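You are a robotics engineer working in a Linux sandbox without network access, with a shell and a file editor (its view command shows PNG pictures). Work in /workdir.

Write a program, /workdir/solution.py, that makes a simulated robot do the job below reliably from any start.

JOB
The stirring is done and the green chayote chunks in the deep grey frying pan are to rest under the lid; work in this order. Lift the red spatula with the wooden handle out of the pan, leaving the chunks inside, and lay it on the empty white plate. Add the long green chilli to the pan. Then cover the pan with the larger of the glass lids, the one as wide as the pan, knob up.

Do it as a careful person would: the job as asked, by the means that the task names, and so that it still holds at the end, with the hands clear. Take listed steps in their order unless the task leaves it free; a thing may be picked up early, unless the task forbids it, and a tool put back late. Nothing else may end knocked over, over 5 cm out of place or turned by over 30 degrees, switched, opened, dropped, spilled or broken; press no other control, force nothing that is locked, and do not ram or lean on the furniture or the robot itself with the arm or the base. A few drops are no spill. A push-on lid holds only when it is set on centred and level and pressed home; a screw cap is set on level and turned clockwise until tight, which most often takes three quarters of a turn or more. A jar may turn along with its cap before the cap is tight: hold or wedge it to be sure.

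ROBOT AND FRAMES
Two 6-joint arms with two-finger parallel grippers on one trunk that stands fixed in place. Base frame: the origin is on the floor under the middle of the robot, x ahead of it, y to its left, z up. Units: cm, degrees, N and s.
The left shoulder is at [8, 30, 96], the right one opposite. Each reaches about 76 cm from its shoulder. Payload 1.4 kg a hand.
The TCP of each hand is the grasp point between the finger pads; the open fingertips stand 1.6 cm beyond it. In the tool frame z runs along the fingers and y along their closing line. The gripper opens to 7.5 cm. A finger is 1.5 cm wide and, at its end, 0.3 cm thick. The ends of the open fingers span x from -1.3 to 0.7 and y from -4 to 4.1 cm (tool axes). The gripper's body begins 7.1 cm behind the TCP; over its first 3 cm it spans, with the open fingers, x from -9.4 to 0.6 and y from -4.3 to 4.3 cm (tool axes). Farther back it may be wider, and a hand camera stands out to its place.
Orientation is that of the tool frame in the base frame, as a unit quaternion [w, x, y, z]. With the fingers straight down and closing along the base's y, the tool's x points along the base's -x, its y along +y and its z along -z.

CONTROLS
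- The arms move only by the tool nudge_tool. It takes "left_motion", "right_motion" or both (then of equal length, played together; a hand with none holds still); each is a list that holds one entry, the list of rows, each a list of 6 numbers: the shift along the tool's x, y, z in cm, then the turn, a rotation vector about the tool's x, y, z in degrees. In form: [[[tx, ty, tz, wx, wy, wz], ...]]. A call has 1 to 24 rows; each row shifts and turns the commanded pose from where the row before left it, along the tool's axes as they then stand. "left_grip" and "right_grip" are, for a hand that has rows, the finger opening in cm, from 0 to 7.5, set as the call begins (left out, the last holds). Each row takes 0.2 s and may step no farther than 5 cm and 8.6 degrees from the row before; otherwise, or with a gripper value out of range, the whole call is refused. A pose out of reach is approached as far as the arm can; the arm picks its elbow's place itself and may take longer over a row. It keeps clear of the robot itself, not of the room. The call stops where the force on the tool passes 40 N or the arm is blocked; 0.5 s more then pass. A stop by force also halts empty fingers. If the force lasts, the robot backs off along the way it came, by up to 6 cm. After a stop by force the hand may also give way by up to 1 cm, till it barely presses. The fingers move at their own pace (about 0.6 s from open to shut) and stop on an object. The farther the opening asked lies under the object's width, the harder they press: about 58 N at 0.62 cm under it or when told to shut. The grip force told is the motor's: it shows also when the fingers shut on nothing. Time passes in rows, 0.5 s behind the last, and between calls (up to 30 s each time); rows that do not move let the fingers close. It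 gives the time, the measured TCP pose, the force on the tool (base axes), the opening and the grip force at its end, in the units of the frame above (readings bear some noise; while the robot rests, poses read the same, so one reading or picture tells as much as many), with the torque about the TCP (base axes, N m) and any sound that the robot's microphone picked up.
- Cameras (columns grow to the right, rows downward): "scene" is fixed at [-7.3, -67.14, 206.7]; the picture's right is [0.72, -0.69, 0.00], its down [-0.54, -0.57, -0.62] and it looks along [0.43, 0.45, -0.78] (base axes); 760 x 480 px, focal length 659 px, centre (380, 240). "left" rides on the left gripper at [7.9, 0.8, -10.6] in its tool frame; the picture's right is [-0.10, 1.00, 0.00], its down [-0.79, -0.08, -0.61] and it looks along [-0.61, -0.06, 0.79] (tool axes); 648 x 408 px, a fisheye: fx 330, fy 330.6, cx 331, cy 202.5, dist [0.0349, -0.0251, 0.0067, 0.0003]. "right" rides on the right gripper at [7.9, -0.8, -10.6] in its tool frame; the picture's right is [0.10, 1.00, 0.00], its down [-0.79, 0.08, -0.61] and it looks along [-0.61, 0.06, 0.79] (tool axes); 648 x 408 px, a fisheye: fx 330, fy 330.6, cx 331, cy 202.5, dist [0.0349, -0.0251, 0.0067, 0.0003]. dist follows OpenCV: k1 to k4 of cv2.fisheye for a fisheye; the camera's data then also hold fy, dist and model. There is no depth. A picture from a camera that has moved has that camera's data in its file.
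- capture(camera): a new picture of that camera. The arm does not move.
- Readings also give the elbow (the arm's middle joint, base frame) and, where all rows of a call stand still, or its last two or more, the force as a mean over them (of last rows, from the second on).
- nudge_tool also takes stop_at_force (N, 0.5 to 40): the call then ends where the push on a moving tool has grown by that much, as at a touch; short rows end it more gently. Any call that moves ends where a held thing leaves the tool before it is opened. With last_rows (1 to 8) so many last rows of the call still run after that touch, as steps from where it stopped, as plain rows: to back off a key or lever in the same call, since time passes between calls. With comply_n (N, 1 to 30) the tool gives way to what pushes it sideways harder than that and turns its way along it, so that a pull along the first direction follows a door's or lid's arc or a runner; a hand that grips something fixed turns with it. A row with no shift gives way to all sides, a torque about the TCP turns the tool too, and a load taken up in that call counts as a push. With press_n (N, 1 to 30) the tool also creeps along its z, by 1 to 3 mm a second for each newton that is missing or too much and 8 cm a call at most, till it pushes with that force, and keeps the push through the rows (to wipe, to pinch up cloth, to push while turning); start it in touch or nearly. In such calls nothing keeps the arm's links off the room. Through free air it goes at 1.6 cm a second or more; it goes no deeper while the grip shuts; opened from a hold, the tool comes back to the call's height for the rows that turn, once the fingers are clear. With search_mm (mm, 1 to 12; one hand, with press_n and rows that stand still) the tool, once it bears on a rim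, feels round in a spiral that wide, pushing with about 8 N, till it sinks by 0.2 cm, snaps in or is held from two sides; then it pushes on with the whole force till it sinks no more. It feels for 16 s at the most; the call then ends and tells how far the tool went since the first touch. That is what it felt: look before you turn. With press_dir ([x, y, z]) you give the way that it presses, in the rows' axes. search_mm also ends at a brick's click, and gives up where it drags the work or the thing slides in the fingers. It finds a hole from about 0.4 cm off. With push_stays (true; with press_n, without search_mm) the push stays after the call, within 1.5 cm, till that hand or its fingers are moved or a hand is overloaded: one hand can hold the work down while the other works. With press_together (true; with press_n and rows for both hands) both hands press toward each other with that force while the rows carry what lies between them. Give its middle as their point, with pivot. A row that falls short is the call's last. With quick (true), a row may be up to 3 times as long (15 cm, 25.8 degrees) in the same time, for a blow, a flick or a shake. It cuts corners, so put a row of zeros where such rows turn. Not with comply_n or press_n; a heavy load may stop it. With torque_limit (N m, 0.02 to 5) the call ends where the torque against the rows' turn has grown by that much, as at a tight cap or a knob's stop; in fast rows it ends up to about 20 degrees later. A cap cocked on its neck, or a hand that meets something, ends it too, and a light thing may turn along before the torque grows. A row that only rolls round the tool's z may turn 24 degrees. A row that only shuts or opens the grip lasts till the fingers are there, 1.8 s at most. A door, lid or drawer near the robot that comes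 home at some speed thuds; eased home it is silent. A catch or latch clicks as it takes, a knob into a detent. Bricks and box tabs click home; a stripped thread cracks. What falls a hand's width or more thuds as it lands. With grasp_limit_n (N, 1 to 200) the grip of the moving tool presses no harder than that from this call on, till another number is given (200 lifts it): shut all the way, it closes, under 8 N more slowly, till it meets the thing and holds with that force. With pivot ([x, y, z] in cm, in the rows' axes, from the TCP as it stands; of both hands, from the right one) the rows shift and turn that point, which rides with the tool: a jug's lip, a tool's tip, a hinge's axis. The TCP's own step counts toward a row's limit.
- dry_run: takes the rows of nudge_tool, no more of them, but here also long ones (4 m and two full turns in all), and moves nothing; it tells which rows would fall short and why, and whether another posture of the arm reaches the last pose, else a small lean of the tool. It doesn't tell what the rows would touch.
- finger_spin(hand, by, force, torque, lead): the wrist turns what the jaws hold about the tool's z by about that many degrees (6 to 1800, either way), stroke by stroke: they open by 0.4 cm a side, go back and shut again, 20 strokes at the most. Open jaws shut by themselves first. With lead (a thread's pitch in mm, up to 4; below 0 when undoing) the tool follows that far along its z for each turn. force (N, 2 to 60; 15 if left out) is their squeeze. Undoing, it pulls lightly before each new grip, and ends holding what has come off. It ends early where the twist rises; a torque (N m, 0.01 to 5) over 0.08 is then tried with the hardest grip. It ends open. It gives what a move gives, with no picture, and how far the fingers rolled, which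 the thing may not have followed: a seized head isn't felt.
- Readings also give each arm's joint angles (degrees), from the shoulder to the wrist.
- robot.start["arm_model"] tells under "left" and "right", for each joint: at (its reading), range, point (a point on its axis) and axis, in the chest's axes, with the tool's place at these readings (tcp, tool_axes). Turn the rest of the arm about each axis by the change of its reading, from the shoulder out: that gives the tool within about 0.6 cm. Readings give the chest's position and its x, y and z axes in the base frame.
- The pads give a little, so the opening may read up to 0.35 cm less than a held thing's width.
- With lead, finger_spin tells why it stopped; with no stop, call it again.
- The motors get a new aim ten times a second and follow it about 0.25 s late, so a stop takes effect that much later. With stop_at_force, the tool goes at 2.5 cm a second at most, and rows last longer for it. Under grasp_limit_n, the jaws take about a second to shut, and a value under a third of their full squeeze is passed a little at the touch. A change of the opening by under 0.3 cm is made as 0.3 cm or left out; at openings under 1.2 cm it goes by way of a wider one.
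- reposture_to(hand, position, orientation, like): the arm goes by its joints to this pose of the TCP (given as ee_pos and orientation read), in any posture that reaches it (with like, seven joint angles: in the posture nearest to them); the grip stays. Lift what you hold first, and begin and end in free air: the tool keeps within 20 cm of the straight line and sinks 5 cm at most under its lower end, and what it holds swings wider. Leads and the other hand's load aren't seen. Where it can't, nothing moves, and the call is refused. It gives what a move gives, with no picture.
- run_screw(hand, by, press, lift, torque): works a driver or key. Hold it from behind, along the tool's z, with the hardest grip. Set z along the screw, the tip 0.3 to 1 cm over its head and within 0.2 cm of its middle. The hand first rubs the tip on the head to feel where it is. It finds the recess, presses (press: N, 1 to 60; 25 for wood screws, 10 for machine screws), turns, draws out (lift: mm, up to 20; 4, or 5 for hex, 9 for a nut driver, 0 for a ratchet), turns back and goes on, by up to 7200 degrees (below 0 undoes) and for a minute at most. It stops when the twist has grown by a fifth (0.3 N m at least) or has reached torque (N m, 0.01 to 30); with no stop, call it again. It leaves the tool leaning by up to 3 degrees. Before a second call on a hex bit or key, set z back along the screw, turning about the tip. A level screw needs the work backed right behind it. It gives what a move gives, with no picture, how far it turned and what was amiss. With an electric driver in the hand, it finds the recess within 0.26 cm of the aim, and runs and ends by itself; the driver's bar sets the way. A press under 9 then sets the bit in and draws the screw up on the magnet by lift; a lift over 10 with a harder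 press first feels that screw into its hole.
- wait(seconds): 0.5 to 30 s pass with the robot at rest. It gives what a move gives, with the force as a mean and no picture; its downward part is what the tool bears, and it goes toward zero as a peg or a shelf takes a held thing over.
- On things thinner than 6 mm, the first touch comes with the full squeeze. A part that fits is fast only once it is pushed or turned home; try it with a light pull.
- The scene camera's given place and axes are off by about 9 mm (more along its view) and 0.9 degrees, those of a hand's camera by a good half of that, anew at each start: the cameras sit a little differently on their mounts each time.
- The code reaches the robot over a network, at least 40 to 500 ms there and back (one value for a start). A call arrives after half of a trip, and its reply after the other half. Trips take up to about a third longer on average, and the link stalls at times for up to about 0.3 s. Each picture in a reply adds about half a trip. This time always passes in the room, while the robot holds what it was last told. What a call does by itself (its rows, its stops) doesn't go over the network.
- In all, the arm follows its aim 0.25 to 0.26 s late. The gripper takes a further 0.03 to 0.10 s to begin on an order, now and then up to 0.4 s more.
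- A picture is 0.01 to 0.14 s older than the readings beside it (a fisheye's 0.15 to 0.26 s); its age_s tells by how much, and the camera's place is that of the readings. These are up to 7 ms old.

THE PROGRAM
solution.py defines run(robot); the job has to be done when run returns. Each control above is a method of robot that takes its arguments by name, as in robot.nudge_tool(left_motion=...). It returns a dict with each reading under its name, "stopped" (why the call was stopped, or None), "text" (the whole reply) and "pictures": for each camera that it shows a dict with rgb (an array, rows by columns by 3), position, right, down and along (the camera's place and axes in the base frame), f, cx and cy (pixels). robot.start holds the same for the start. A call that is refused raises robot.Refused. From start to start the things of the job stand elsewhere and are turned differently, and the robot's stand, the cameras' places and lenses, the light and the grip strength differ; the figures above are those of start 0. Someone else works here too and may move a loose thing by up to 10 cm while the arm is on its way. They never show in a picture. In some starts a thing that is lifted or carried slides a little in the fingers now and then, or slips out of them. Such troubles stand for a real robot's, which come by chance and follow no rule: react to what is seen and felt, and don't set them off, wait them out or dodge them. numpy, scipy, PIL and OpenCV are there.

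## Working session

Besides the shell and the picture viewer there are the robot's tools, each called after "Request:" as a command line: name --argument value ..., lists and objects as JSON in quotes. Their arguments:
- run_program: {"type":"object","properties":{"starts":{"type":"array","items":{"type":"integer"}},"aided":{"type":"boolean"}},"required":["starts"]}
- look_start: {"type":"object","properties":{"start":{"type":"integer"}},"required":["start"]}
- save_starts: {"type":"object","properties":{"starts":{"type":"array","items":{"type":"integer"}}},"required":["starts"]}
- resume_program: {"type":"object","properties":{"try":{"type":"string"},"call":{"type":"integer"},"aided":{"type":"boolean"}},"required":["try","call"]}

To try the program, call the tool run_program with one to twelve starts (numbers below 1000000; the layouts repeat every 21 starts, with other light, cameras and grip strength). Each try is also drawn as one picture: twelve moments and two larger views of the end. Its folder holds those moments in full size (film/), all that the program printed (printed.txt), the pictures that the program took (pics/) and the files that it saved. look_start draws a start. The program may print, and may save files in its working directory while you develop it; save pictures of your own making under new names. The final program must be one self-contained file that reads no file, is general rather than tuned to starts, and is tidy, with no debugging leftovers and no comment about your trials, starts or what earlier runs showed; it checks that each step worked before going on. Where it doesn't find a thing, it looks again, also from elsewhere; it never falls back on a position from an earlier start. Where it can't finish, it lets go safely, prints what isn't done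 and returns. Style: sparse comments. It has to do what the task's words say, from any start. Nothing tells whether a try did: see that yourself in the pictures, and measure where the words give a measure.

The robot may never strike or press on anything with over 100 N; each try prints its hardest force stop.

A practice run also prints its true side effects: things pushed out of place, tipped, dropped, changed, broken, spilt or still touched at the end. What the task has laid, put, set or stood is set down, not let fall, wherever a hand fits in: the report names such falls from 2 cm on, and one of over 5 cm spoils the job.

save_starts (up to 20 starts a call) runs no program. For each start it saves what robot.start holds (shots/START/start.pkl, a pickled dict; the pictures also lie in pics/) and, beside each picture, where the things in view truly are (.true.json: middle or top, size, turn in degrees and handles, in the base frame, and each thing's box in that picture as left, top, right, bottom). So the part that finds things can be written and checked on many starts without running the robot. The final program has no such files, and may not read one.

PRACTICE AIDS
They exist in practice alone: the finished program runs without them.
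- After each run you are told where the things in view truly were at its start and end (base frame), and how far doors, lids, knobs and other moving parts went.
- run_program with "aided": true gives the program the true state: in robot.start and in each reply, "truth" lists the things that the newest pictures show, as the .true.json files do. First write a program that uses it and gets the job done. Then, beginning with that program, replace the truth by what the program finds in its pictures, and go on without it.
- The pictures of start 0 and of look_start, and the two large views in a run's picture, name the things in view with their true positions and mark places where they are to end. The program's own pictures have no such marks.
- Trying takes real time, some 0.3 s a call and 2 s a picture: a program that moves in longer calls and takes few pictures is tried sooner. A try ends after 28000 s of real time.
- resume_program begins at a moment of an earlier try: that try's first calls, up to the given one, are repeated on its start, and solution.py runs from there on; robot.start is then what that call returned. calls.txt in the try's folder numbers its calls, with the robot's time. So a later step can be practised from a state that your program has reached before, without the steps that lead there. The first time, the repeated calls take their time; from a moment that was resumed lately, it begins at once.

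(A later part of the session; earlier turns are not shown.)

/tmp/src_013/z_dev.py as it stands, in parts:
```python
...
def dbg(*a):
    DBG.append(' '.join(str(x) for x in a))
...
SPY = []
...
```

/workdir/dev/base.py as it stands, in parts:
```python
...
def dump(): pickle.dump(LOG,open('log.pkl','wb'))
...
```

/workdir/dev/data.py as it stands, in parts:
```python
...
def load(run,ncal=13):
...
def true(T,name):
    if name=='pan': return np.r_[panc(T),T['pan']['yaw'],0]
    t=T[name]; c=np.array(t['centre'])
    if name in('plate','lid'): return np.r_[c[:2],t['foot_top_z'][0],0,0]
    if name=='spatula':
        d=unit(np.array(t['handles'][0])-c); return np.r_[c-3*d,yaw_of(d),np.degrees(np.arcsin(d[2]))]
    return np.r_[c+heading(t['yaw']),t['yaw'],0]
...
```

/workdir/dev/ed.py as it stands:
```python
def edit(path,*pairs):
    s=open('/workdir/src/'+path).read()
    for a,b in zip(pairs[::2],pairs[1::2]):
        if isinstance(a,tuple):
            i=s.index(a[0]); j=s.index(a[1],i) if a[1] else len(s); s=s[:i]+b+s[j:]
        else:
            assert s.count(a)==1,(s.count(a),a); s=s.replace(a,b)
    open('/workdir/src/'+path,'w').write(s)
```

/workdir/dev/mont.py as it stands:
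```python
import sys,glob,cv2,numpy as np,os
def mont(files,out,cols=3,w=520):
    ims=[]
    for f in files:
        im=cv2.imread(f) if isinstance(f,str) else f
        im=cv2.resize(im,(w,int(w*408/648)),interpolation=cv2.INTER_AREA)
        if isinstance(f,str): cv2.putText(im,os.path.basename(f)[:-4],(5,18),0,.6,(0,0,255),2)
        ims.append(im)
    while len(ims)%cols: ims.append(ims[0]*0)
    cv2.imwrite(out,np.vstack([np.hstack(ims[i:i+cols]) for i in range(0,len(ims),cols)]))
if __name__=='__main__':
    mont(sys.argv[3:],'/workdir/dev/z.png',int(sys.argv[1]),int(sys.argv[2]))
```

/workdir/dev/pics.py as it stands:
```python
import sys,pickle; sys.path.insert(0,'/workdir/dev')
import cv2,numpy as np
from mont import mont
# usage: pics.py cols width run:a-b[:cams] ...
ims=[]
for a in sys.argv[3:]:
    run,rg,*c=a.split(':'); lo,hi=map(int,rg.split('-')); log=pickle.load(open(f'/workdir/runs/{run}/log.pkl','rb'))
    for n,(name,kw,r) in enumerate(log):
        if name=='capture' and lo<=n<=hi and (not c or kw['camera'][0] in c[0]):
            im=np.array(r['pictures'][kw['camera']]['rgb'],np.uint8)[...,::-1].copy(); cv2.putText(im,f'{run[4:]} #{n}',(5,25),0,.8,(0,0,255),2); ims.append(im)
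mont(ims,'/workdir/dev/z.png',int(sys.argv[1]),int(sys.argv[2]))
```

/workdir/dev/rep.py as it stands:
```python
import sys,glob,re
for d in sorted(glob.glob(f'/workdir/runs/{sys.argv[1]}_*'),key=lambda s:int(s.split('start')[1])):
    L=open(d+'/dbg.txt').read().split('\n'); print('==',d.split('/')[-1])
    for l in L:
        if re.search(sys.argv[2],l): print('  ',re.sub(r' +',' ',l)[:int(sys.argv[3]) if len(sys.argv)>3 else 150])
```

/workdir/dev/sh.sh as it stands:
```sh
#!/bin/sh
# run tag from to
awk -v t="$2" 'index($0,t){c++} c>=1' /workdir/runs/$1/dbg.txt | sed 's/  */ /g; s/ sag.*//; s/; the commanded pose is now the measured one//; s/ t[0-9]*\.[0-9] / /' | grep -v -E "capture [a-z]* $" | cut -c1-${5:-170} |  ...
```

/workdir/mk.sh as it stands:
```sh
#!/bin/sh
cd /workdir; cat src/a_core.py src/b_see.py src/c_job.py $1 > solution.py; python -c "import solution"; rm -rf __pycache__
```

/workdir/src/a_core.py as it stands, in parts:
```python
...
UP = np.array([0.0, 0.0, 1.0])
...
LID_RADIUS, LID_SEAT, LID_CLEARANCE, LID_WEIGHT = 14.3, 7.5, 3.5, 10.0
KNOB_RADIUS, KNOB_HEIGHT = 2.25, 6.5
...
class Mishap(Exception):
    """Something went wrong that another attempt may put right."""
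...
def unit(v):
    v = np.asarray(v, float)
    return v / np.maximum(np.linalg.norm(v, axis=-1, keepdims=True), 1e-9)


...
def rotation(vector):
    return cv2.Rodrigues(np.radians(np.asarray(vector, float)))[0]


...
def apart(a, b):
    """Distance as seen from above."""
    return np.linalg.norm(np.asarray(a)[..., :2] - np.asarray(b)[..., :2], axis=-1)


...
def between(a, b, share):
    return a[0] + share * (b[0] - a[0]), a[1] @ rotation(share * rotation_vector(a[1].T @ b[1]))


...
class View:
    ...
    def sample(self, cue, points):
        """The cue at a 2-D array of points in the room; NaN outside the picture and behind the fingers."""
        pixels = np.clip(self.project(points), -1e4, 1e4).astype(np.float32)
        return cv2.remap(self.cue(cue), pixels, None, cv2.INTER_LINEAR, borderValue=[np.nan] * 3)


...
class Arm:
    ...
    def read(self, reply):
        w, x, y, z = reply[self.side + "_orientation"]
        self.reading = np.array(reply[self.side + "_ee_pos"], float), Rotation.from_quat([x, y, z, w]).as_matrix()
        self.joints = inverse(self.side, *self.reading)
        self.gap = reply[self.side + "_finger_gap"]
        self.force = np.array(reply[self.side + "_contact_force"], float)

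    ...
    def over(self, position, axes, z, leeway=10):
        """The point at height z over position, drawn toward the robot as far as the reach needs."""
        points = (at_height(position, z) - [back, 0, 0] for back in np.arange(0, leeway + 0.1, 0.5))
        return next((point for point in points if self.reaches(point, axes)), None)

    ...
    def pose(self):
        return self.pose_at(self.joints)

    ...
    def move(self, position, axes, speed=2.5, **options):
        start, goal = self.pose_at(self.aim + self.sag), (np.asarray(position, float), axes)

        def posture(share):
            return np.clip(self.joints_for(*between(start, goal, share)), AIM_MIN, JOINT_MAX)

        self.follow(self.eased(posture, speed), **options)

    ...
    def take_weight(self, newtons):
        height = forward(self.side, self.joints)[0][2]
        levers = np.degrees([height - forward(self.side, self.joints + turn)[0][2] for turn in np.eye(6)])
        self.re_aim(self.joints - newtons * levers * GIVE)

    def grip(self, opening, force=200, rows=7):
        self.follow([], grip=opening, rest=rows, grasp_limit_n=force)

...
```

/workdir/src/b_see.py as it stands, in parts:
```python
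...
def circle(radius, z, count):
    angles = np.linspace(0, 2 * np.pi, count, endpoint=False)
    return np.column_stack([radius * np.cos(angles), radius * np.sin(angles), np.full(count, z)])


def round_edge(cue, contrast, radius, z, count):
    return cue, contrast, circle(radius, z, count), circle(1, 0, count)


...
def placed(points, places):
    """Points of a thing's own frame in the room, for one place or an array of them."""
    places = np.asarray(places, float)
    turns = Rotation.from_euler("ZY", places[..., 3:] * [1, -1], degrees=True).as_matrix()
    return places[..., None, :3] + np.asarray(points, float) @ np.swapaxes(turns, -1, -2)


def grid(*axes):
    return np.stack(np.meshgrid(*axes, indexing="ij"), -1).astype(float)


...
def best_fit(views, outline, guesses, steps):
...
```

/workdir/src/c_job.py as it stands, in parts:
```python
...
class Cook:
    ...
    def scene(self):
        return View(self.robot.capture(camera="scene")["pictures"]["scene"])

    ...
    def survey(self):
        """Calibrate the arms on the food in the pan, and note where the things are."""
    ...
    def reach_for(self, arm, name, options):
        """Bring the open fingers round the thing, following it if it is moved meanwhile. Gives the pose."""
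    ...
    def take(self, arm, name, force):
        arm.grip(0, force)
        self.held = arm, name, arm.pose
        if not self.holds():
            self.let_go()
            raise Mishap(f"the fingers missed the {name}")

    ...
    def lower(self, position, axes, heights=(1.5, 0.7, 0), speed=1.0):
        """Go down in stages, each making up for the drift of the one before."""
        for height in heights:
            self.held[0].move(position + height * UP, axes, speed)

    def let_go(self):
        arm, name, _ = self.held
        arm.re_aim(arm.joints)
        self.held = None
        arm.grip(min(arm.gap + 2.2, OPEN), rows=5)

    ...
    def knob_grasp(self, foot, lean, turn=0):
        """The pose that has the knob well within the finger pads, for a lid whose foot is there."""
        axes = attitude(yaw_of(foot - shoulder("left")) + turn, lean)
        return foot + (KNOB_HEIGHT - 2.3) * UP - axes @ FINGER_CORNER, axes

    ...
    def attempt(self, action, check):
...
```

```bash
cd /workdir && grep -h "left the tool" runs/01[234]*/dbg.txt | grep '^  #' | sed 's/; the commanded pose is now the measured one//; s/| chayote[^|]*//' | cut -c1-220; for r in 23 32 30; do grep -A1 '> move_lid' runs/014_start$r/dbg.txt | sed -n 2p | cut -c1-30; done
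cat > src/exp.py <<'E'


FRACTIONS = (0.25, 0.45, 0.6, 0.8)
def _run(robot):
    cook = Cook(robot); cook.survey(); arm = cook.left
    cook.places.pop('spatula', None)
    home = cook.places['lid'][:3].copy(); home[2] = cook.worktop
    carry = cook.carry
    for f in FRACTIONS:
        todo = [f]
        def dropping(position, axes, *a, **k):
            if todo and position is not None and apart(position, arm.pose[0]) > 15:
                arm.move(*between(arm.pose, (position, axes), todo.pop()), 2.0)
                arm.grip(7.5); arm.move(arm.pose[0] + 3 * UP - [2, 0, 0], arm.pose[1]); arm.grip(0); cook.scene()
                dbg('DROPPED', f, SPY[0].T['lid']['centre'], SPY[0].T['lid']['tilt']); raise Mishap('dropped')
            return carry(position, axes, *a, **k)
        cook.carry = dropping
        cook.attempt(cook.move_lid, cook.lid_on_pan)
        dbg('RESULT', f, SPY[0].T['lid']['centre'], SPY[0].T['lid']['tilt'])
        if f == FRACTIONS[-1]: break
        position, axes = cook.reach_for(arm, 'lid', cook.lid_grasps); lean = np.degrees(np.arccos(-axes[2, 2]))
        cook.take(arm, 'lid', 200); arm.take_weight(LID_WEIGHT); z = position[2] + 3.5
        carry(arm.over(position, axes, z), axes, 0.7, 1.0)
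        position, axes = cook.knob_grasp(home, lean)
        carry(arm.over(position, axes, z), axes); cook.lower(position, axes); cook.let_go(); cook.places['lid'][:3] = home
E
./mk.sh "src/z_dev.py src/exp.py"
```

```text
  #170 t292.5 l4 [55.93, 43.5, 101.12] F [2 1 1] g 0.0 46 stopped in row 4 (left hand): the held thing left the tool  | lid [54.3, 42.9, 93.7] y-89 t0 z90.0 
  #164 t288.1 l9 [50.14, 35.22, 110.42] F [0 1 0] g 0.0 43 stopped in row 9 (left hand): the held thing left the tool  | lid [48.8, 34.8, 93.7] y-91 t0 z90.0 
  #208 t358.6 l10 [48.12, 37.4, 105.38] F [ 0  1 -1] g 0.0 41 stopped in row 5 (left hand): the held thing left the tool  | lid [46.2, 36.9, 93.7] y-91 t0 z90.0
  #83 t153.7 r24 [52.29, -23.74, 104.48] F [1 0 0] g 0.0 44 stopped in row 17 (right hand): the held thing left the tool  | spatula [59.0, -23.0, 95.9] y-127 t150 z89.6
  #118 t212.5 r6 [57.93, -24.95, 102.77] F [0 0 0] g 0.0 0 stopped in row 6 (right hand): the held thing left the tool  | spatula [59.6, -23.2, 91.2] y-136 t145 z88.8 | chilli [54.8, -22.0, 91.1] y11 t11 z89.1
  #166 t299.2 l10 [59.73, 35.33, 110.88] F [1 0 0] g 0.0 35 heard: thud stopped in row 10 (left hand): the held thing left the tool  | lid [58.7, 34.8, 93.7] y-90 t0 z90.0 
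  #143 t261.1 l20 [46.76, 32.5
  #146 t267.9 l19 [50.15, 32.1
  #144 t252.3 l19 [40.44, 32.6
```

```bash
cd /workdir && head -20 src/exp_base.py
```

```text
def bare(robot, side):
    a = Arm.__new__(Arm); a.robot, a.side = robot, side; a.read(robot.start); a.home = a.aim = a.joints; a.sag = np.zeros(6)
    a.joint_offsets, a.shift = map(np.array, CAL[int(round(true_place('pan')[0]))]); return a
def _run(robot):
    robot.capture(camera='scene'); T = robot.T
    c = Cook.__new__(Cook); c.robot = robot; arm = c.left = bare(robot, 'left'); c.worktop = 90; c.held = None
    c.places = {n: true_place(n) for n in ('pan', 'lid')}
    p, A = c.choose(arm, 'lid', c.lid_grasps()); lean = np.degrees(np.arccos(-A[2, 2]))
    arm.swing(arm.joints_for(c.above(arm, p, A), A), c.floor); arm.move(p + 1.5 * UP - 2 * A[:, 2], A); arm.settle(p, A)
    c.take(arm, 'lid', 200); arm.take_weight(LID_WEIGHT); s, B = c.lid_seat(lean); h = s[2] + 3.5
    c.carry(arm.over(p, A, h), A, .7, 1.2); c.carry(arm.over(s, B, h), B, .5)
    def state(): t = T['lid']; return np.array(t['centre']) - true_place('pan')[:3], t['tilt']
    for name, f in STRATS.items():
        out = []
        for r, a in OFFS:
            c.places['pan'] = pan = true_place('pan'); s, B = c.lid_seat(lean)
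            e = at_height(np.array(T['lid']['centre']) - arm.pose[0], 0); s = s - e + r * heading(a)
            try:
                c.carry(s + 3 * UP, B, .5); t0 = state()[1]
```

Request:
resume_program --try "014_start23" --call 142 --aided true

```text
start 23: the program crashed; ended at 256 s after 0 calls; force stops 0; side effects: none; picture: runs/015_start23/film.png
truly, at the start (base frame, cm): red silicone spatula middle [52.9, 5.3, 97.0], turned -90.0 degrees; side plate middle [54.6, -40.9, 91.0], turned 4.0 degrees; chilli middle [50.0, -17.0, 91.1], turned 0.0 degrees; deep frying pan middle [60.7, 7.4, 95.1], turned 35.0 degrees; glass pan lid middle [54.0, 35.0, 93.7], turned -90.0 degrees; chayote chunk middle [48.0, 11.4, 92.1], turned 172.0 degrees; chayote chunk middle [46.9, 9.1, 92.3], turned 171.0 degrees; chayote chunk middle [45.5, 6.8, 91.9], turned 171.0 degrees; chayote chunk middle [52.1, 12.9, 92.0], turned 171.0 degrees; chayote chunk middle [42.7, 4.2, 92.0], turned 171.0 degrees; chayote chunk middle [50.2, 10.1, 92.4], turned 171.0 degrees; chayote chunk middle [44.1, 4.9, 92.1], turned 172.0 degrees; chayote chunk middle [46.9, -6.6, 92.1], turned 172.0 degrees; chayote chunk middle [48.8, 6.1, 92.2], turned 171.0 degrees; chayote chunk middle [46.8, 4.7, 91.8], turned 171.0 degrees; chayote chunk middle [54.3, 11.9, 91.9], turned 172.0 degrees
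truly, at the end (base frame, cm): red silicone spatula middle [57.7, -41.0, 92.6], turned 172.0 degrees; side plate middle [54.6, -40.9, 91.0], turned 4.0 degrees; chilli middle [49.0, -0.5, 94.4], turned 32.0 degrees; deep frying pan middle [60.8, 7.3, 95.1], turned 35.0 degrees; glass pan lid middle [54.0, 35.0, 93.7], turned -90.0 degrees; chayote chunk middle [48.0, 11.4, 92.0], turned 172.0 degrees; chayote chunk middle [46.9, -6.6, 92.1], turned 172.0 degrees; chayote chunk middle [46.9, 9.1, 92.2], turned 171.0 degrees; chayote chunk middle [45.6, 6.8, 91.9], turned 171.0 degrees; chayote chunk middle [52.2, 12.9, 92.0], turned 171.0 degrees; chayote chunk middle [43.2, -2.8, 92.4], turned 173.0 degrees; chayote chunk middle [42.7, 4.2, 92.0], turned 171.0 degrees; chayote chunk middle [44.1, 4.9, 92.1], turned 172.0 degrees; chayote chunk middle [50.2, 10.1, 92.3], turned 171.0 degrees; chayote chunk middle [51.6, -7.8, 92.2], turned 170.0 degrees; chayote chunk middle [42.3, 1.4, 92.0], turned 174.0 degrees
truly, parts that move: middle burner knob turns from 0 (shut) to 170 (open) degrees: 0 at the start, 0 to 0 on the way, 0 at the end; left burner knob turns from 0 (shut) to 170 (open) degrees: 0 at the start, 0 to 0 on the way, 0 at the end; right burner knob turns from 0 (shut) to 170 (open) degrees: 0 at the start, 0 to 0 on the way, 0 at the end
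Traceback (most recent call last):
  File "solution.py", line 1141, in run
    SPY.append(Spy(robot)); _run(SPY[0])
                            ~~~~^^^^^^^^
  File "solution.py", line 1151, in _run
    cook = Cook(robot); cook.survey(); arm = cook.left
  File "solution.py", line 666, in __init__
    self.left, self.right = Arm(robot, "left"), Arm(robot, "right")
                            ~~~^^^^^^^^^^^^^^^
  File "solution.py", line 322, in __init__
    self.first_view = View(robot.start["pictures"][side])
                           ~~~~~~~~~~~~~~~~~~~~~~~^^^^^^
KeyError: 'left'
```

```bash
cd /workdir && python - <<'E'
import sys; sys.path.insert(0,'dev')
from ed import edit
edit('exp.py',"    cook.places.pop('spatula', None)\n","    cook.attempt(cook.move_spatula, cook.spatula_on_plate)\n")
E
./mk.sh "src/z_dev.py src/exp.py"
```

```text
(no output)
```

Request:
run_program --starts '[33,3]' --aided true

```text
start 33: the program crashed; ended at 1353 s after 645 calls; force stops 0; side effects: none; picture: runs/016_start33/film.png
truly, at the start (base frame, cm): red silicone spatula middle [52.9, 10.3, 97.0], turned -90.0 degrees; side plate middle [58.4, -36.4, 91.0], turned 90.0 degrees; chilli middle [50.0, -12.0, 91.1], turned 0.0 degrees; deep frying pan middle [60.7, 12.4, 95.1], turned 35.0 degrees; glass pan lid middle [54.0, 40.0, 93.7], turned -90.0 degrees; chayote chunk middle [48.0, 16.4, 92.1], turned 172.0 degrees; chayote chunk middle [46.9, 14.1, 92.3], turned 171.0 degrees; chayote chunk middle [45.5, 11.8, 91.9], turned 171.0 degrees; chayote chunk middle [42.7, 9.2, 92.0], turned 171.0 degrees; chayote chunk middle [44.1, 9.9, 92.1], turned 172.0 degrees; chayote chunk middle [52.1, 17.9, 92.0], turned 171.0 degrees; chayote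 chunk middle [50.2, 15.1, 92.4], turned 171.0 degrees; chayote chunk middle [46.8, 9.7, 91.8], turned 171.0 degrees; chayote chunk middle [42.3, 6.4, 92.0], turned 174.0 degrees; chayote chunk middle [48.8, 11.1, 92.2], turned 171.0 degrees; chayote chunk middle [45.7, 7.8, 92.1], turned 174.0 degrees
truly, at the end (base frame, cm): red silicone spatula middle [60.2, -34.6, 92.6], turned -156.0 degrees; side plate middle [58.4, -36.4, 91.0], turned 90.0 degrees; chilli middle [50.0, -12.0, 91.1], turned 0.0 degrees; deep frying pan middle [60.3, 10.3, 95.1], turned 34.0 degrees; glass pan lid middle [53.4, 28.1, 98.0], turned -109.0 degrees; chayote chunk middle [47.8, 14.4, 91.9], turned 172.0 degrees; chayote chunk middle [46.6, 12.4, 92.2], turned 171.0 degrees; chayote chunk middle [45.2, 10.1, 91.8], turned 171.0 degrees; chayote chunk middle [42.4, 7.6, 91.8], turned 169.0 degrees; chayote chunk middle [43.8, 8.4, 92.1], turned 178.0 degrees; chayote chunk middle [52.0, 15.7, 91.8], turned 171.0 degrees; chayote chunk middle [49.9, 13.0, 92.3], turned 166.0 degrees; chayote chunk middle [42.0, 4.8, 91.9], turned 171.0 degrees; chayote chunk middle [46.4, 8.0, 91.7], turned 174.0 degrees; chayote chunk middle [48.4, 9.3, 92.2], turned 171.0 degrees; chayote chunk middle [54.0, 15.0, 91.9], turned 168.0 degrees
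truly, parts that move: middle burner knob turns from 0 (shut) to 170 (open) degrees: 0 at the start, 0 to 0 on the way, 0 at the end; left burner knob turns from 0 (shut) to 170 (open) degrees: 0 at the start, 0 to 0 on the way, 0 at the end; right burner knob turns from 0 (shut) to 170 (open) degrees: 0 at the start, 0 to 0 on the way, 0 at the end; kitchen scale tare button slides from 0 (shut) to 2 (open) mm: -0 at the start, -0 to -0 on the way, -0 at the end
Trying again: dropped
Trying again: dropped
Trying again: the lid does not stay where it was seen
Trying again: the lid does not stay where it was seen
Trying again: the lid does not stay where it was seen
Trying again: the lid does not stay where it was seen
Trying again: the lid does not stay where it was seen
Trying again: the fingers missed the lid
Trying again: the lid does not stay where it was seen
Traceback (most recent call last):
  File "solution.py", line 1141, in run
    SPY.append(Spy(robot)); _run(SPY[0])
                            ~~~~^^^^^^^^
  File "solution.py", line 1164, in _run
    cook.attempt(cook.move_lid, cook.lid_on_pan)
    ~~~~~~~~~~~~^^^^^^^^^^^^^^^^^^^^^^^^^^^^^^^^
  File "solution.py", line 1039, in attempt
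    raise Unfinished(reason)
<run_path>.Unfinished: the lid does not stay where it was seen

start 3: the program crashed; ended at 1719 s after 818 calls; force stops 0; side effects: none; picture: runs/016_start3/film.png
truly, at the start (base frame, cm): red silicone spatula middle [57.9, 0.3, 97.0], turned -90.0 degrees; side plate middle [57.1, -40.2, 91.0], turned 37.0 degrees; chilli middle [55.0, -22.0, 91.1], turned 0.0 degrees; deep frying pan middle [65.7, 2.4, 95.1], turned 35.0 degrees; glass pan lid middle [59.0, 30.0, 93.7], turned -90.0 degrees; chayote chunk middle [53.0, 6.4, 92.1], turned 172.0 degrees; chayote chunk middle [57.1, 7.9, 92.0], turned 171.0 degrees; chayote chunk middle [62.1, -12.5, 92.4], turned 173.0 degrees; chayote chunk middle [51.9, 4.1, 92.3], turned 171.0 degrees; chayote chunk middle [55.5, -5.4, 91.9], turned 171.0 degrees; chayote chunk middle [55.2, 5.1, 92.4], turned 171.0 degrees; chayote chunk middle [63.0, -11.9, 92.3], turned 173.0 degrees; chayote chunk middle [50.5, 1.8, 91.9], turned 171.0 degrees; chayote chunk middle [59.3, 6.9, 91.9], turned 172.0 degrees; chayote chunk middle [63.0, -9.4, 92.0], turned 170.0 degrees; chayote chunk middle [53.8, 1.1, 92.2], turned 171.0 degrees
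truly, at the end (base frame, cm): red silicone spatula middle [58.3, -38.0, 92.6], turned -117.0 degrees; side plate middle [57.1, -40.2, 91.0], turned 37.0 degrees; chilli middle [55.0, -22.0, 91.1], turned 0.0 degrees; deep frying pan middle [65.9, 2.1, 95.1], turned 34.0 degrees; glass pan lid middle [56.5, 15.0, 98.6], turned -115.0 degrees; chayote chunk middle [51.7, -11.5, 92.1], turned 171.0 degrees; chayote chunk middle [48.3, -7.8, 92.4], turned 173.0 degrees; chayote chunk middle [50.5, -8.9, 91.7], turned 170.0 degrees
truly, parts that move: middle burner knob turns from 0 (shut) to 170 (open) degrees: 0 at the start, 0 to 0 on the way, 0 at the end; left burner knob turns from 0 (shut) to 170 (open) degrees: 0 at the start, 0 to 0 on the way, 0 at the end; kitchen scale tare button slides from 0 (shut) to 2 (open) mm: -0 at the start, -0 to -0 on the way, -0 at the end
Trying again: stopped in row 6 (left hand): the held thing left the tool; the commanded pose is now the measured one
Trying again: dropped
Trying again: the lid does not stay where it was seen
Trying again: stopped in row 10 (left hand): the held thing left the tool; the commanded pose is now the measured one
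Trying again: dropped
Trying again: the left arm fell short
Trying again: the lid does not stay where it was seen
Trying again: the left arm fell short
Trying again: the lid does not stay where it was seen
Trying again: the lid does not stay where it was seen
Trying again: the left arm fell short
Traceback (most recent call last):
  File "solution.py", line 1141, in run
    SPY.append(Spy(robot)); _run(SPY[0])
                            ~~~~^^^^^^^^
  File "solution.py", line 1164, in _run
    cook.attempt(cook.move_lid, cook.lid_on_pan)
    ~~~~~~~~~~~~^^^^^^^^^^^^^^^^^^^^^^^^^^^^^^^^
  File "solution.py", line 1039, in attempt
    raise Unfinished(reason)
<run_path>.Unfinished: the left arm fell short
```

```bash
cd /workdir && python dev/rep.py 016 'DROPPED|RESULT|FIND lid|leant|out of reach|left the tool  ' 190 | cut -c1-190 | awk '!/FIND/{c=0} /FIND/{c++} c<4'; grep -B1 DROPPED runs/016*/dbg.txt | grep capture | cut -c1-60
```

```text
== 016_start3
   FIND lid lllllllrrrrrrr [58.94 29.57 90.25 0. 0. ] score 0.28 err [-0.06 -0.43 0.25 0. 0. ]
   FIND lid lll [59.44 30.19 89.82 0. 0. ] score 0.44 err [ 0.44 0.19 -0.18 0. 0. ]
   FIND lid lll [58.86 30.03 90.06 0. 0. ] score 0.46 err [0.16 0.03 0.06 0. 0. ]
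   DROPPED 0.25 [58.3, 22.0, 97.9] 19
   FIND lid lll [51.84 4.73 91.13 0. 0. ] score 0.29 err [ -6.46 -18.17 -2.87 0. 0. ]
   FIND lid lll [ 59.15 -2.33 102.06 0. 0. ] score 0.32 err [ 0.85 -25.23 8.06 0. 0. ]
   FIND lid lll [ 57.65 -6.58 101.69 0. 0. ] score 0.31 err [ -0.65 -29.48 7.69 0. 0. ]
   RESULT 0.25 [57.7, -3.8, 101.6] 4
   FIND lid lll [58.06 -3.69 98.44 0. 0. ] score 0.36 err [ 0.26 -0.08 0.54 0. 0. ]
   FIND lid lll [58.56 29.38 89.76 0. 0. ] score 0.47 err [ 0.46 0.18 -0.24 0. 0. ]
   FIND lid lll [58.56 29.38 89.76 0. 0. ] score 0.51 err [ 0.46 0.18 -0.24 0. 0. ]
   DROPPED 0.45 [56.5, 15.0, 98.6] 23
   FIND lid lll [ 61.56 -5.7 100.69 0. 0. ] score 0.4 err [ 5.16 -21.8 5.99 0. 0. ]
   FIND lid lll [ 57.75 -3.89 100.88 0. 0. ] score 0.34 err [ 1.35 -19.99 6.18 0. 0. ]
   FIND lid lll [56.88 15.93 94.06 0. 0. ] score 0.26 err [ 0.48 -0.17 -0.64 0. 0. ]
    #482 t969.0 l15 [17.57, -8.6, 118.14] F [ 1 -2 1] g 7.51 0 left hand out of reach, approached as far as the arm can: row 10 (row 10: the arm would meet the robot's body; short by 2.2 cm 
   FIND lid lll [ 60.18 -0.89 103.06 0. 0. ] score 0.28 err [ 3.78 -16.99 8.36 0. 0. ]
   FIND lid lll [62.36 -4.7 98.69 0. 0. ] score 0.31 err [ 5.96 -20.8 3.99 0. 0. ]
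   FIND lid lll [56.61 15.8 94.44 0. 0. ] score 0.34 err [ 0.21 -0.3 -0.26 0. 0. ]
    #652 t1344.5 l15 [17.77, -8.48, 119.2] F [-1 -4 2] g 7.51 0 left hand out of reach, approached as far as the arm can: row 10 (row 10: the arm would meet the robot's body; short by 3.2 cm
   FIND lid lll [ 60.18 -0.93 103.12 0. 0. ] score 0.3 err [ 3.78 -17.04 8.42 0. 0. ]
   FIND lid lll [62.48 -4.92 98.5 0. 0. ] score 0.3 err [ 6.08 -21.02 3.8 0. 0. ]
   FIND lid lll [56.86 -1.3 95.75 0. 0. ] score 0.33 err [ 0.46 -17.4 1.05 0. 0. ]
    #816 t1711.3 l15 [17.65, -8.99, 118.64] F [-2 -4 2] g 7.51 0 left hand out of reach, approached as far as the arm can: row 10 (row 10: the arm would meet the robot's body; short by 2.9 c
== 016_start33
   FIND lid lllllllrrrrrrr [53.75 39.37 91. 0. 0. ] score 0.33 err [-0.25 -0.63 1. 0. 0. ]
   FIND lid lll [54.19 40.19 90.31 0. 0. ] score 0.5 err [0.19 0.19 0.31 0. 0. ]
   FIND lid lll [54.25 40.25 90.19 0. 0. ] score 0.52 err [0.25 0.25 0.19 0. 0. ]
   DROPPED 0.25 [54.0, 32.7, 97.8] 18
   FIND lid lll [54.34 33.61 93.88 0. 0. ] score 0.31 err [ 0.34 -0.09 -0.12 0. 0. ]
   FIND lid lll [51.81 4.3 97.94 0. 0. ] score 0.36 err [0.41 0. 0.04 0. 0. ]
   RESULT 0.25 [51.0, 4.2, 101.7] 7
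   FIND lid lll [53.56 38.74 90.19 0. 0. ] score 0.54 err [0.26 0.24 0.19 0. 0. ]
   FIND lid lll [54.62 44.87 90.19 0. 0. ] score 0.53 err [0.33 0.27 0.19 0. 0. ]
   DROPPED 0.45 [53.4, 28.1, 98.0] 20
   FIND lid lll [57.56 3.16 96.87 0. 0. ] score 0.32 err [ 4.16 -25.84 2.67 0. 0. ]
   FIND lid lll [50.88 5.04 96.19 0. 0. ] score 0.37 err [ -2.52 -23.96 1.98 0. 0. ]
   FIND lid lll [54.74 3.17 99.69 0. 0. ] score 0.32 err [ 1.34 -25.83 5.48 0. 0. ]
runs/016_start3/dbg.txt-  #162 capture scene 
runs/016_start3/dbg.txt-  #432 capture scene 
runs/016_start33/dbg.txt-  #142 capture scene 
runs/016_start33/dbg.txt-  #250 capture scene 
```

```bash
cd /workdir && python dev/pics.py 4 480 016_start3:162-174 016_start3:432-444 016_start33:250-262
```

```text
(no output)
```

View /workdir/dev/z.png

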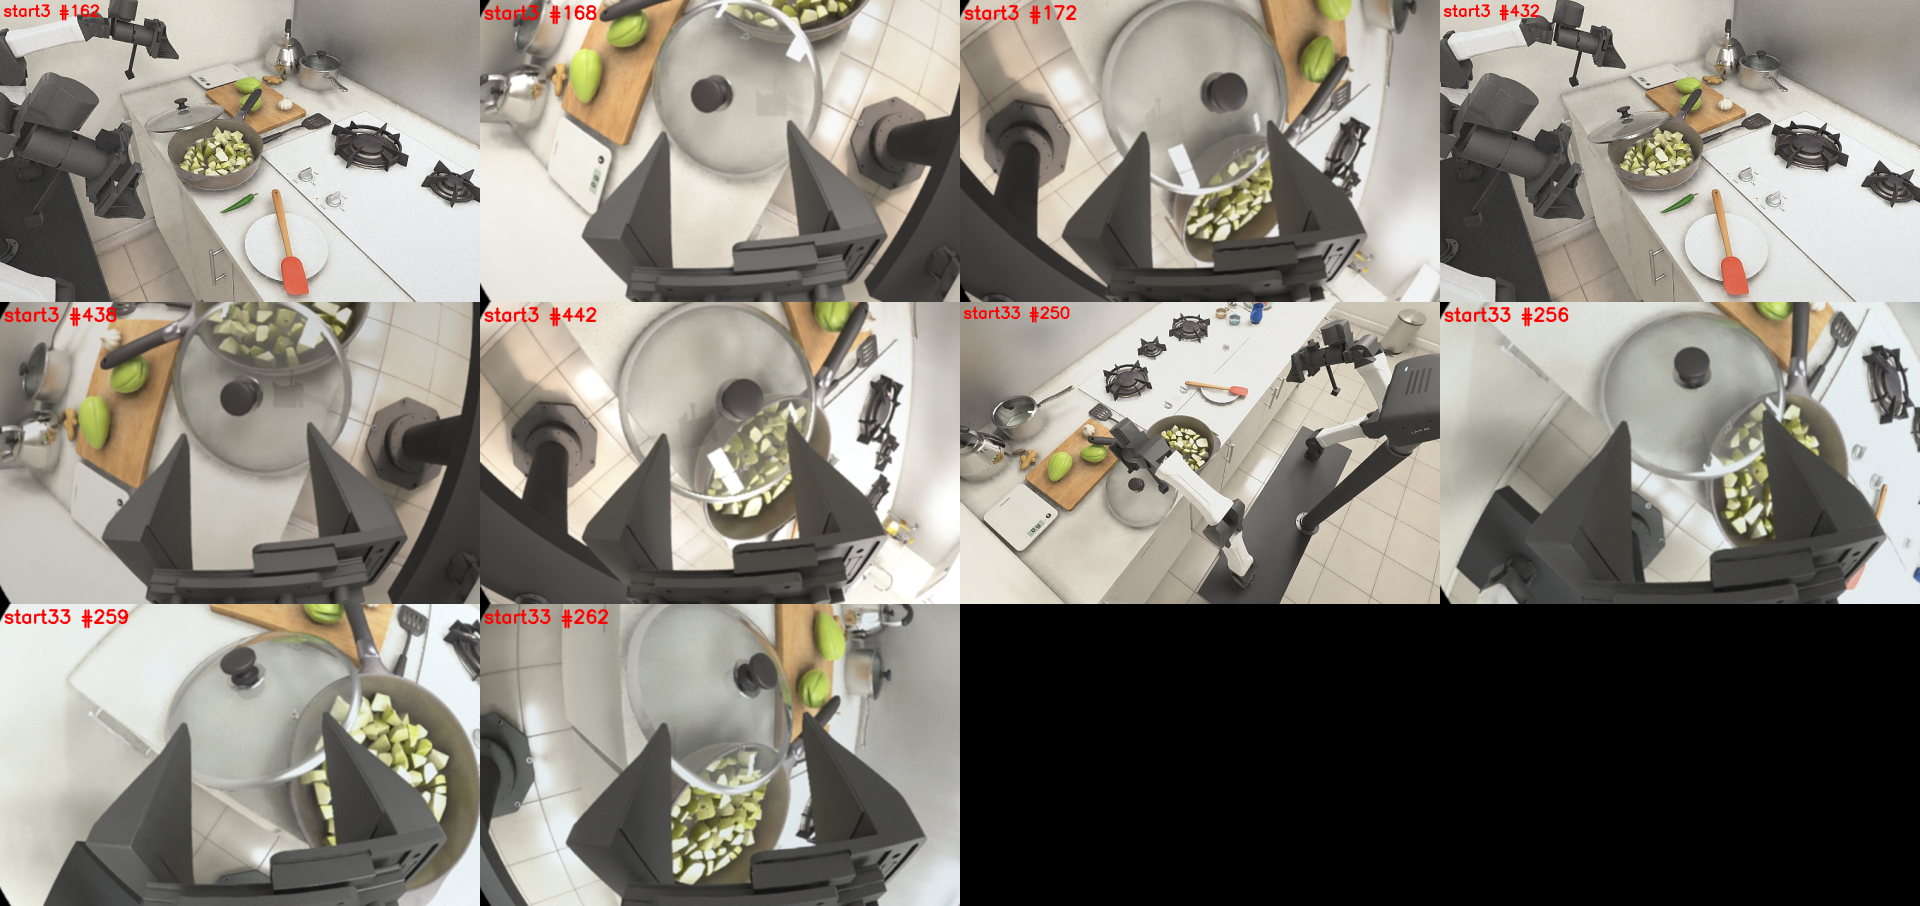

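```bash
cd /workdir && cat > dev/l1.py <<'E'
import sys; sys.path.insert(0,'/workdir/dev')
from data import *
out=[]
for d in sorted(glob.glob('/workdir/runs/01[2346]_*')):
    run=d.split('/')[-1]
    if run in('013_start17','014_start33','014_start22'): continue
    V,arms=load(run,14); byn={v.n:v for v in V}
    L=open(d+'/dbg.txt').read().split('\n'); caps=[]; seen={}
    for l in L:
        if l.startswith('  #') and ' capture ' in l: caps.append(int(l.split()[0][1:]))
        hand=[n for n in caps if byn[n].arm]; sets=[]
        if l.startswith('FIND lid llll'): sets=[('S',hand[-14:]),('s',[caps[-1]])]
        elif l.startswith('FIND lid lll '): sets=[('lll',hand[-3:])]
        elif l.startswith('SHOWN lid'): sets=[('l',hand[-1:])]
        for k,ns in sets:
            t=byn[ns[-1]].T['lid']; key=(k,tuple(np.round(t['centre'])))
            seen[key]=seen.get(key,0)+1
            if seen[key]<=(3 if t['tilt']>8 else 2): out.append((run,k,[byn[n] for n in ns],t,true(byn[ns[-1]].T,'pan')))
    for v in V: v.cues={}
    for a in arms.values(): a.robot=None
pickle.dump(out,open('/tmp/lid.pkl','wb')); print(len(out))
E
python dev/l1.py
cat > dev/l2.py <<'E'
import sys,time; sys.path.insert(0,'/workdir/dev')
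from data import *
D=pickle.load(open('/tmp/lid.pkl','rb'))
K=[round_edge("tint",0.35,KNOB_RADIUS,0,24)]
ring=circle(LID_RADIUS,0.7-KNOB_HEIGHT,72); nrm=circle(1,0,72); tan=nrm@rotation([0,0,90]).T
def rim(vs,places,w):
    tot=0;cnt=0
    P=[placed(ring+d,places) for d in(-w*nrm,w*nrm,-w*tan,w*tan)]
    for v in vs:
        a,b,c,d=[v.sample('tint',p) for p in P]
        s=np.tanh(np.linalg.norm(a-b,axis=-1)/.2)-np.tanh(np.linalg.norm(c-d,axis=-1)/.2)
        tot=tot+np.nansum(s,1); cnt=cnt+np.isfinite(s).sum(1)
    return tot/np.maximum(cnt,72*min(.5*len(vs),1.5))
R={}
for run,kind,vs,t,pan in D:
    if kind not in sys.argv[1].split(','): continue
    h=np.array(t['handles'][0]); n=unit(h-t['centre']); t0=time.time()
    a,sp,lv={'S':(pan,60,[96.5]),'s':([55,0],60,[96.5]),'lll':(h+[2.4,-3.3,0],25,96.5+np.arange(10))}[kind]
    g=grid(np.arange(a[0]-sp,a[0]+sp),np.arange(a[1]-sp,a[1]+sp),lv,[0],[0]).reshape(-1,5)
    st=[.5,.5,.5*(len(lv)>1),0,0]
    p,s=best_fit(vs,K,g[apart(g,h)<5],st); pf,sf=best_fit(vs,K,g[apart(g,h)>9],st)
    res=[]
    for q in(p,pf):
        tl=grid(*q[:3,None],range(0,360,6),np.arange(0,33,1.5)).reshape(-1,5); r=rim(vs,tl,.4); b=tl[r.argmax()]
        res.append((r.max(),b[4],np.degrees(np.arccos((placed([[0,0,1]],b)[0]-b[:3])@n)),r[0]))
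    state='tilt' if t['tilt']>8 else 'pan' if h[2]>100 else 'flat'
    R.setdefault((kind,state),[]).append((s,sf,res[0][0],res[1][0],np.linalg.norm(p[:3]-h),abs(res[0][1]-t['tilt']),res[0][2],res[0][0]-res[0][3]))
    if state=='tilt' or s-sf<.1: print(run,kind,h,t['tilt'],np.array(R[kind,state][-1]),pf[:3],round(time.time()-t0,1))
    for v in vs: v.cues={}
for k,L in R.items():
    print(k,len(L),'knob, false, rim, false rim, pos err, tilt err, normal err, gain'); print(np.quantile(L,[0,.1,.5,.9,1],axis=0))
E
(python dev/l2.py S,s > /tmp/a.txt) & python dev/l2.py lll; wait; cat /tmp/a.txt
```

```text
227
012_start11 lll [ 58.1   2.2 104.5] 2 [0.47 0.4  0.6  0.03 0.47 1.   3.28 0.11] [73.37  9.08 99.31] 1.3
012_start14 lll [ 53.1  -3.  104.5] 1 [0.45 0.4  0.59 0.02 0.56 2.   3.   0.15] [69.12  3.82 98.62] 1.3
012_start2 lll [ 53.2   1.9 104.5] 1 [0.48 0.43 0.62 0.02 0.49 0.5  1.5  0.07] [68.79  8.79 99.06] 1.6
012_start6 lll [ 54.2  -3.3 104.5] 5 [0.41 0.4  0.6  0.03 0.6  2.   1.51 0.06] [ 48.48 -24.1  106.75] 1.3
012_start9 lll [ 48.1   2.3 104.5] 2 [ 0.46  0.44  0.56 -0.    0.48  0.5   2.18  0.11] [ 63.38   8.5  100.  ] 1.4
013_start19 lll [ 52.8   6.8 104.5] 1 [0.47 0.38 0.59 0.02 0.4  0.5  2.82 0.06] [68.7  13.25 98.19] 1.2
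014_start24 lll [ 58.   -3.  104.1] 0 [0.42 0.33 0.59 0.13 0.78 1.5  1.5  0.06] [ 56.15 -15.05 104.94] 1.2
014_start32 lll [ 58.    1.9 104.1] 0 [0.43 0.37 0.58 0.02 0.64 1.5  1.5  0.04] [73.59  8.73 98.81] 1.2
016_start3 lll [ 58.3  22.9 100.6] 19 [0.54 0.38 0.55 0.14 0.45 1.   0.43 0.36] [83.45  7.1  96.25] 1.1
016_start3 lll [ 58.3  22.9 100.6] 19 [0.28 0.24 0.18 0.15 6.39 6.5  9.69 0.09] [ 81.63  -5.72 105.31] 1.2
016_start3 lll [ 58.3  22.9 100.6] 19 [0.51 0.3  0.34 0.04 0.68 2.5  4.08 0.28] [79.7   6.91 98.44] 1.3
016_start3 lll [ 57.   -4.2 104.5] 8 [0.42 0.32 0.55 0.04 0.54 2.5  3.93 0.06] [ 37.53  12.38 106.94] 1.2
016_start3 lll [ 57.   -4.2 104.5] 8 [0.32 0.28 0.58 0.13 0.38 6.5  7.12 0.04] [ 52.71 -29.18 102.88] 1.2
016_start3 lll [ 56.4  16.1 101.3] 23 [0.5  0.36 0.54 0.17 0.37 0.5  0.4  0.47] [51.93 -7.56 96.32] 1.3
016_start3 lll [ 56.4  16.1 101.3] 23 [0.64 0.79 0.49 0.16 0.61 1.   1.78 0.43] [ 52.67 -11.57  93.56] 1.2
016_start3 lll [ 56.4  16.1 101.3] 23 [0.49 0.79 0.49 0.17 0.75 1.   3.19 0.41] [ 52.67 -11.57  93.56] 1.4
016_start33 lll [ 54.   33.7 100.6] 18 [0.5  0.28 0.52 0.09 0.42 1.5  3.15 0.34] [76.03 26.72 96.43] 1.2
016_start33 lll [ 53.4  29.  100.8] 20 [0.46 0.32 0.48 0.08 0.44 3.5  1.32 0.32] [75.67 26.64 96.81] 1.2
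016_start33 lll [ 53.4  29.  100.8] 20 [ 0.45  0.27  0.44 -0.03  0.99  3.5   2.21  0.36] [71.48 14.01 99.88] 1.2
016_start33 lll [ 53.4  29.  100.8] 20 [0.36 0.26 0.48 0.1  0.6  2.   0.18 0.32] [31.3  16.39 97.88] 1.2
('lll', 'flat') 49 knob, false, rim, false rim, pos err, tilt err, normal err, gain
[[0.56 0.21 0.53 0.01 0.05 0.   0.   0.  ]
 [0.6  0.24 0.57 0.05 0.16 0.   0.   0.01]
 [0.63 0.29 0.61 0.09 0.3  1.5  1.5  0.02]
 [0.67 0.35 0.64 0.18 0.56 1.5  1.5  0.06]
 [0.69 0.38 0.66 0.23 0.71 1.5  1.5  0.08]]
('lll', 'pan') 34 knob, false, rim, false rim, pos err, tilt err, normal err, gain
[[ 0.32  0.25  0.55 -0.02  0.27  0.5   0.26  0.01]
 [ 0.42  0.26  0.57 -0.    0.39  0.5   0.96  0.03]
 [ 0.47  0.34  0.59  0.02  0.54  1.5   2.47  0.08]
 [ 0.52  0.4   0.61  0.1   0.65  4.75  5.52  0.15]
 [ 0.54  0.44  0.62  0.17  0.92  7.    8.    0.25]]
('lll', 'tilt') 10 knob, false, rim, false rim, pos err, tilt err, normal err, gain
[[ 0.28  0.24  0.18 -0.03  0.37  0.5   0.18  0.09]
 [ 0.36  0.26  0.32  0.03  0.42  0.95  0.37  0.26]
 [ 0.49  0.31  0.48  0.12  0.61  1.75  1.99  0.35]
 [ 0.55  0.79  0.54  0.17  1.53  3.8   4.64  0.44]
 [ 0.64  0.79  0.55  0.17  6.39  6.5   9.69  0.47]]
012_start11 S [59.  35.  96.6] 0 [0.48 0.39 0.39 0.27 0.41 3.   3.   0.03] [57.62 -3.62 96.5 ] 4.3
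012_start12 S [54.  40.  96.6] 0 [0.3  0.4  0.32 0.26 0.85 1.5  1.5  0.03] [52.63  0.95 96.5 ] 3.2
012_start12 s [54.  40.  96.6] 0 [ 0.49  0.52  0.59  0.1   1.64 10.5  10.5   0.28] [-3.25  5.94 96.5 ] 0.2
012_start14 s [54.  30.  96.6] 0 [0.59 0.76 0.66 0.41 1.39 1.5  1.5  0.16] [ 48.12 -10.12  96.5 ] 0.3
012_start2 s [54.  35.  96.6] 0 [0.53 0.54 0.58 0.26 1.05 3.   3.   0.13] [106.31 -17.25  96.5 ] 0.2
012_start6 S [54.  30.  96.6] 0 [0.51 0.41 0.38 0.28 0.63 1.5  1.5  0.01] [52.75 -8.74 96.5 ] 3.8
012_start9 S [49.  35.  96.6] 0 [0.52 0.44 0.33 0.25 0.8  3.   3.   0.07] [47.62 -3.99 96.5 ] 4.0
012_start9 s [49.  35.  96.6] 0 [0.53 0.51 0.35 0.14 5.42 0.   0.   0.03] [  8.12 -38.69  96.5 ] 0.3
013_start18 s [54.  40.  96.6] 0 [0.52 0.7  0.6  0.49 0.82 4.5  4.5  0.27] [49.25  0.32 96.5 ] 0.2
013_start19 S [54.  40.  96.6] 0 [0.52 0.43 0.37 0.27 0.34 1.5  1.5  0.02] [52.56  1.13 96.5 ] 3.3
013_start25 s [54.  35.  96.6] 0 [0.4  0.66 0.61 0.3  1.99 1.5  1.5  0.05] [50.75 -2.12 96.5 ] 0.4
013_start26 s [59.  35.  96.6] 0 [0.61 0.83 0.56 0.29 0.88 1.5  1.5  0.07] [54.5  -6.07 96.5 ] 0.2
013_start45 s [59.  30.  96.6] 0 [0.64 0.54 0.46 0.08 2.71 1.5  1.5  0.07] [19.19 -6.68 96.5 ] 0.3
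013_start62 S [59.  40.  96.6] 0 [0.42 0.41 0.31 0.28 0.68 4.5  4.5  0.01] [57.62  1.01 96.5 ] 3.7
014_start21 S [54.  40.  96.6] 0 [0.51 0.41 0.33 0.26 0.23 1.5  1.5  0.01] [52.62  1.07 96.5 ] 3.6
014_start21 s [54.  40.  96.6] 0 [0.63 0.54 0.49 0.18 3.58 1.5  1.5  0.02] [ -4.06 -28.94  96.5 ] 0.2
014_start30 s [49.  35.  96.6] 0 [0.54 0.55 0.59 0.09 1.38 1.5  1.5  0.1 ] [28.13 27.5  96.5 ] 0.4
014_start31 S [54.  35.  96.6] 0 [0.41 0.41 0.36 0.17 0.46 1.5  1.5  0.02] [ 6.25 30.14 96.5 ] 3.6
014_start34 s [49.  35.  96.6] 0 [0.6  0.52 0.44 0.05 1.55 1.5  1.5  0.03] [58.94  5.68 96.5 ] 0.2
016_start3 s [59.  30.  96.6] 0 [0.61 0.7  0.41 0.14 0.98 1.5  1.5  0.14] [112.81 -52.12  96.5 ] 0.2
016_start33 S [54.  40.  96.6] 0 [0.43 0.39 0.35 0.26 0.49 1.5  1.5  0.05] [52.68  1.07 96.5 ] 3.5
016_start33 s [54.  40.  96.6] 0 [0.5  0.71 0.64 0.17 1.03 1.5  1.5  0.17] [47.19  1.   96.5 ] 0.2
('S', 'flat') 31 knob, false, rim, false rim, pos err, tilt err, normal err, gain
[[0.3  0.33 0.31 0.17 0.18 0.   0.   0.  ]
 [0.43 0.35 0.33 0.24 0.28 1.5  1.5  0.01]
 [0.53 0.4  0.38 0.25 0.49 1.5  1.5  0.03]
 [0.63 0.43 0.4  0.28 0.66 3.   3.   0.06]
 [0.74 0.44 0.46 0.29 0.85 4.5  4.5  0.08]]
('s', 'flat') 31 knob, false, rim, false rim, pos err, tilt err, normal err, gain
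[[ 0.4   0.39  0.35  0.05  0.21  0.    0.    0.  ]
 [ 0.52  0.43  0.39  0.08  0.8   0.    0.    0.01]
 [ 0.64  0.51  0.49  0.14  1.86  1.5   1.5   0.05]
 [ 0.79  0.7   0.6   0.29  3.94  3.    3.    0.16]
 [ 0.84  0.83  0.66  0.49  5.42 10.5  10.5   0.28]]
```

```bash
cd /workdir && sh dev/sh.sh 016_start33 'DROPPED 0.25' 1 400 200 | sed 's/| chayote[^|]*//' | grep -v -E '^ #[0-9]+ [lr][0-9]+ \[[^|]*g 7\.[45][0-9]* 0 $' | awk '{print} /RESULT/{exit}'; grep -h -o "pan \[[^]]*\] y[0-9]*" runs/016_start33/dbg.txt | head; grep -h -E '^  #[0-9]+ t[0-9.]+ [lr][0-9]+ \[' runs/01[234]*/dbg.txt | sed 's/.*[lr][0-9]* \[\([^]]*\)\] F.*/\1/' | sort -n | head -5
```

```text
DROPPED 0.25 [54.0, 32.7, 97.8] 18
EXC move_lid Mishap('dropped')
> recover
> let_go
 #143 l2 [52.77, 31.73, 115.68] F [0 0 1] g 0.0 36 
 #144 l5 [52.76, 31.78, 115.68] F [ 0 1 -1] g 2.18 0 
> move_lid
FIND lid lll [54.34 33.61 93.88 0. 0. ] score 0.31 err [ 0.34 -0.09 -0.12 0. 0. ]
CHOOSE lid [54.03 33.59 99.8 ] ylr [ 4. 34. 0.] [-4. 19. 81. 40. 90. 1.]
SHOWN lid True [0.5 0.5] 0.25
SHOWN lid True [1.06 0.38] 0.32
 #163 l2 [53.77, 33.48, 102.03] F [0 0 4] g 7.49 0 | pan [60.8, 12.2, 95.1] y34 t0 z90.0
REACH_FOR lid [ 54.17 33.57 100.58] [ 0.14 -0.02 0.78]
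> take lid
 #166 l7 [54.07, 33.54, 101.84] F [-2 0 4] g 4.29 50 
 #167 l10 [54.13, 33.53, 102.24] F [-3 0 -7] g 4.29 50 | lid [54.2, 32.8, 97.8] y-99 t18 z89.3
 #168 l3 [53.83, 33.63, 102.97] F [-6 0 -9] g 4.29 50 | lid [53.8, 32.9, 98.6] y-99 t18 z90.5
CARRY [ 0.19 0.13 -0.09]
 #169 l6 [53.55, 33.63, 108.37] F [ -6 -1 -12] g 4.29 50 | lid [53.5, 32.9, 104.0] y-99 t18 z96.0
CARRY [-0. 0.14 0.2 ]
 #170 l16 [52.84, 8.23, 108.63] F [-10 9 -13] g 4.29 50 | lid [53.0, 9.1, 104.2] y-125 t11 z97.0
 #171 l2 [52.98, 7.93, 108.65] F [ -6 9 -10] g 4.29 50 
 #172 l3 [52.91, 7.81, 108.52] F [4 5 0] g 4.29 50 | lid [53.0, 8.9, 104.0] y-125 t10 z96.9
 #173 l2 [52.9, 7.72, 108.47] F [ -7 12 -11] g 4.29 50 
CARRY [0.87 1.9 0.28]
PAN_HAS_MOVED False [53. 6.62 90. 36. 0. ]
> lower
 #175 l8 [52.55, 7.64, 108.09] F [ 1 8 -1] g 4.29 50 | lid [52.9, 8.9, 103.7] y-125 t11 z96.4
 #176 l8 [52.56, 7.48, 107.94] F [2 8 2] g 4.33 50 | lid [52.9, 8.8, 103.6] y-125 t10 z96.4
 #177 l9 [52.54, 6.86, 107.14] F [-5 11 -3] g 4.41 50 | lid [52.9, 8.4, 102.9] y-125 t6 z97.1
 #178 l7 [51.05, 2.67, 105.76] F [6 3 6] g 4.49 50 | pan [60.3, 10.3, 95.1] y34 t0 z90.0 | lid [51.1, 4.2, 101.7] y-128 t8 z95.3
 #179 l12 [51.07, 2.8, 105.68] F [0 4 4] g 4.49 50 
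> let_go
 #180 l7 [51.1, 3.15, 105.68] F [ 5 -3 6] g 4.49 50 
 #181 l5 [51.03, 3.12, 105.79] F [-6 4 -4] g 6.67 0 | lid [51.0, 4.2, 101.7] y-128 t7 z95.5
> lid_on_pan
 #182 l4 [51.05, 3.22, 109.14] F [-9 5 -8] g 6.67 0 
FIND lid lll [51.81 4.3 97.94 0. 0. ] score 0.36 err [0.41 0. 0.04 0. 0. ]
PAN_HAS_MOVED True [52.5 4.88 90. 36. 0. ]
RESULT 0.25 [51.0, 4.2, 101.7] 7
pan [60.8, 12.2, 95.1] y35
pan [60.8, 12.2, 95.1] y34
pan [60.3, 10.3, 95.1] y34
26.62, -33.12, 117.85
26.67, -33.21, 118.09
26.7, 32.39, 116.51
26.73, -32.92, 117.63
26.74, -32.81, 117.51
```

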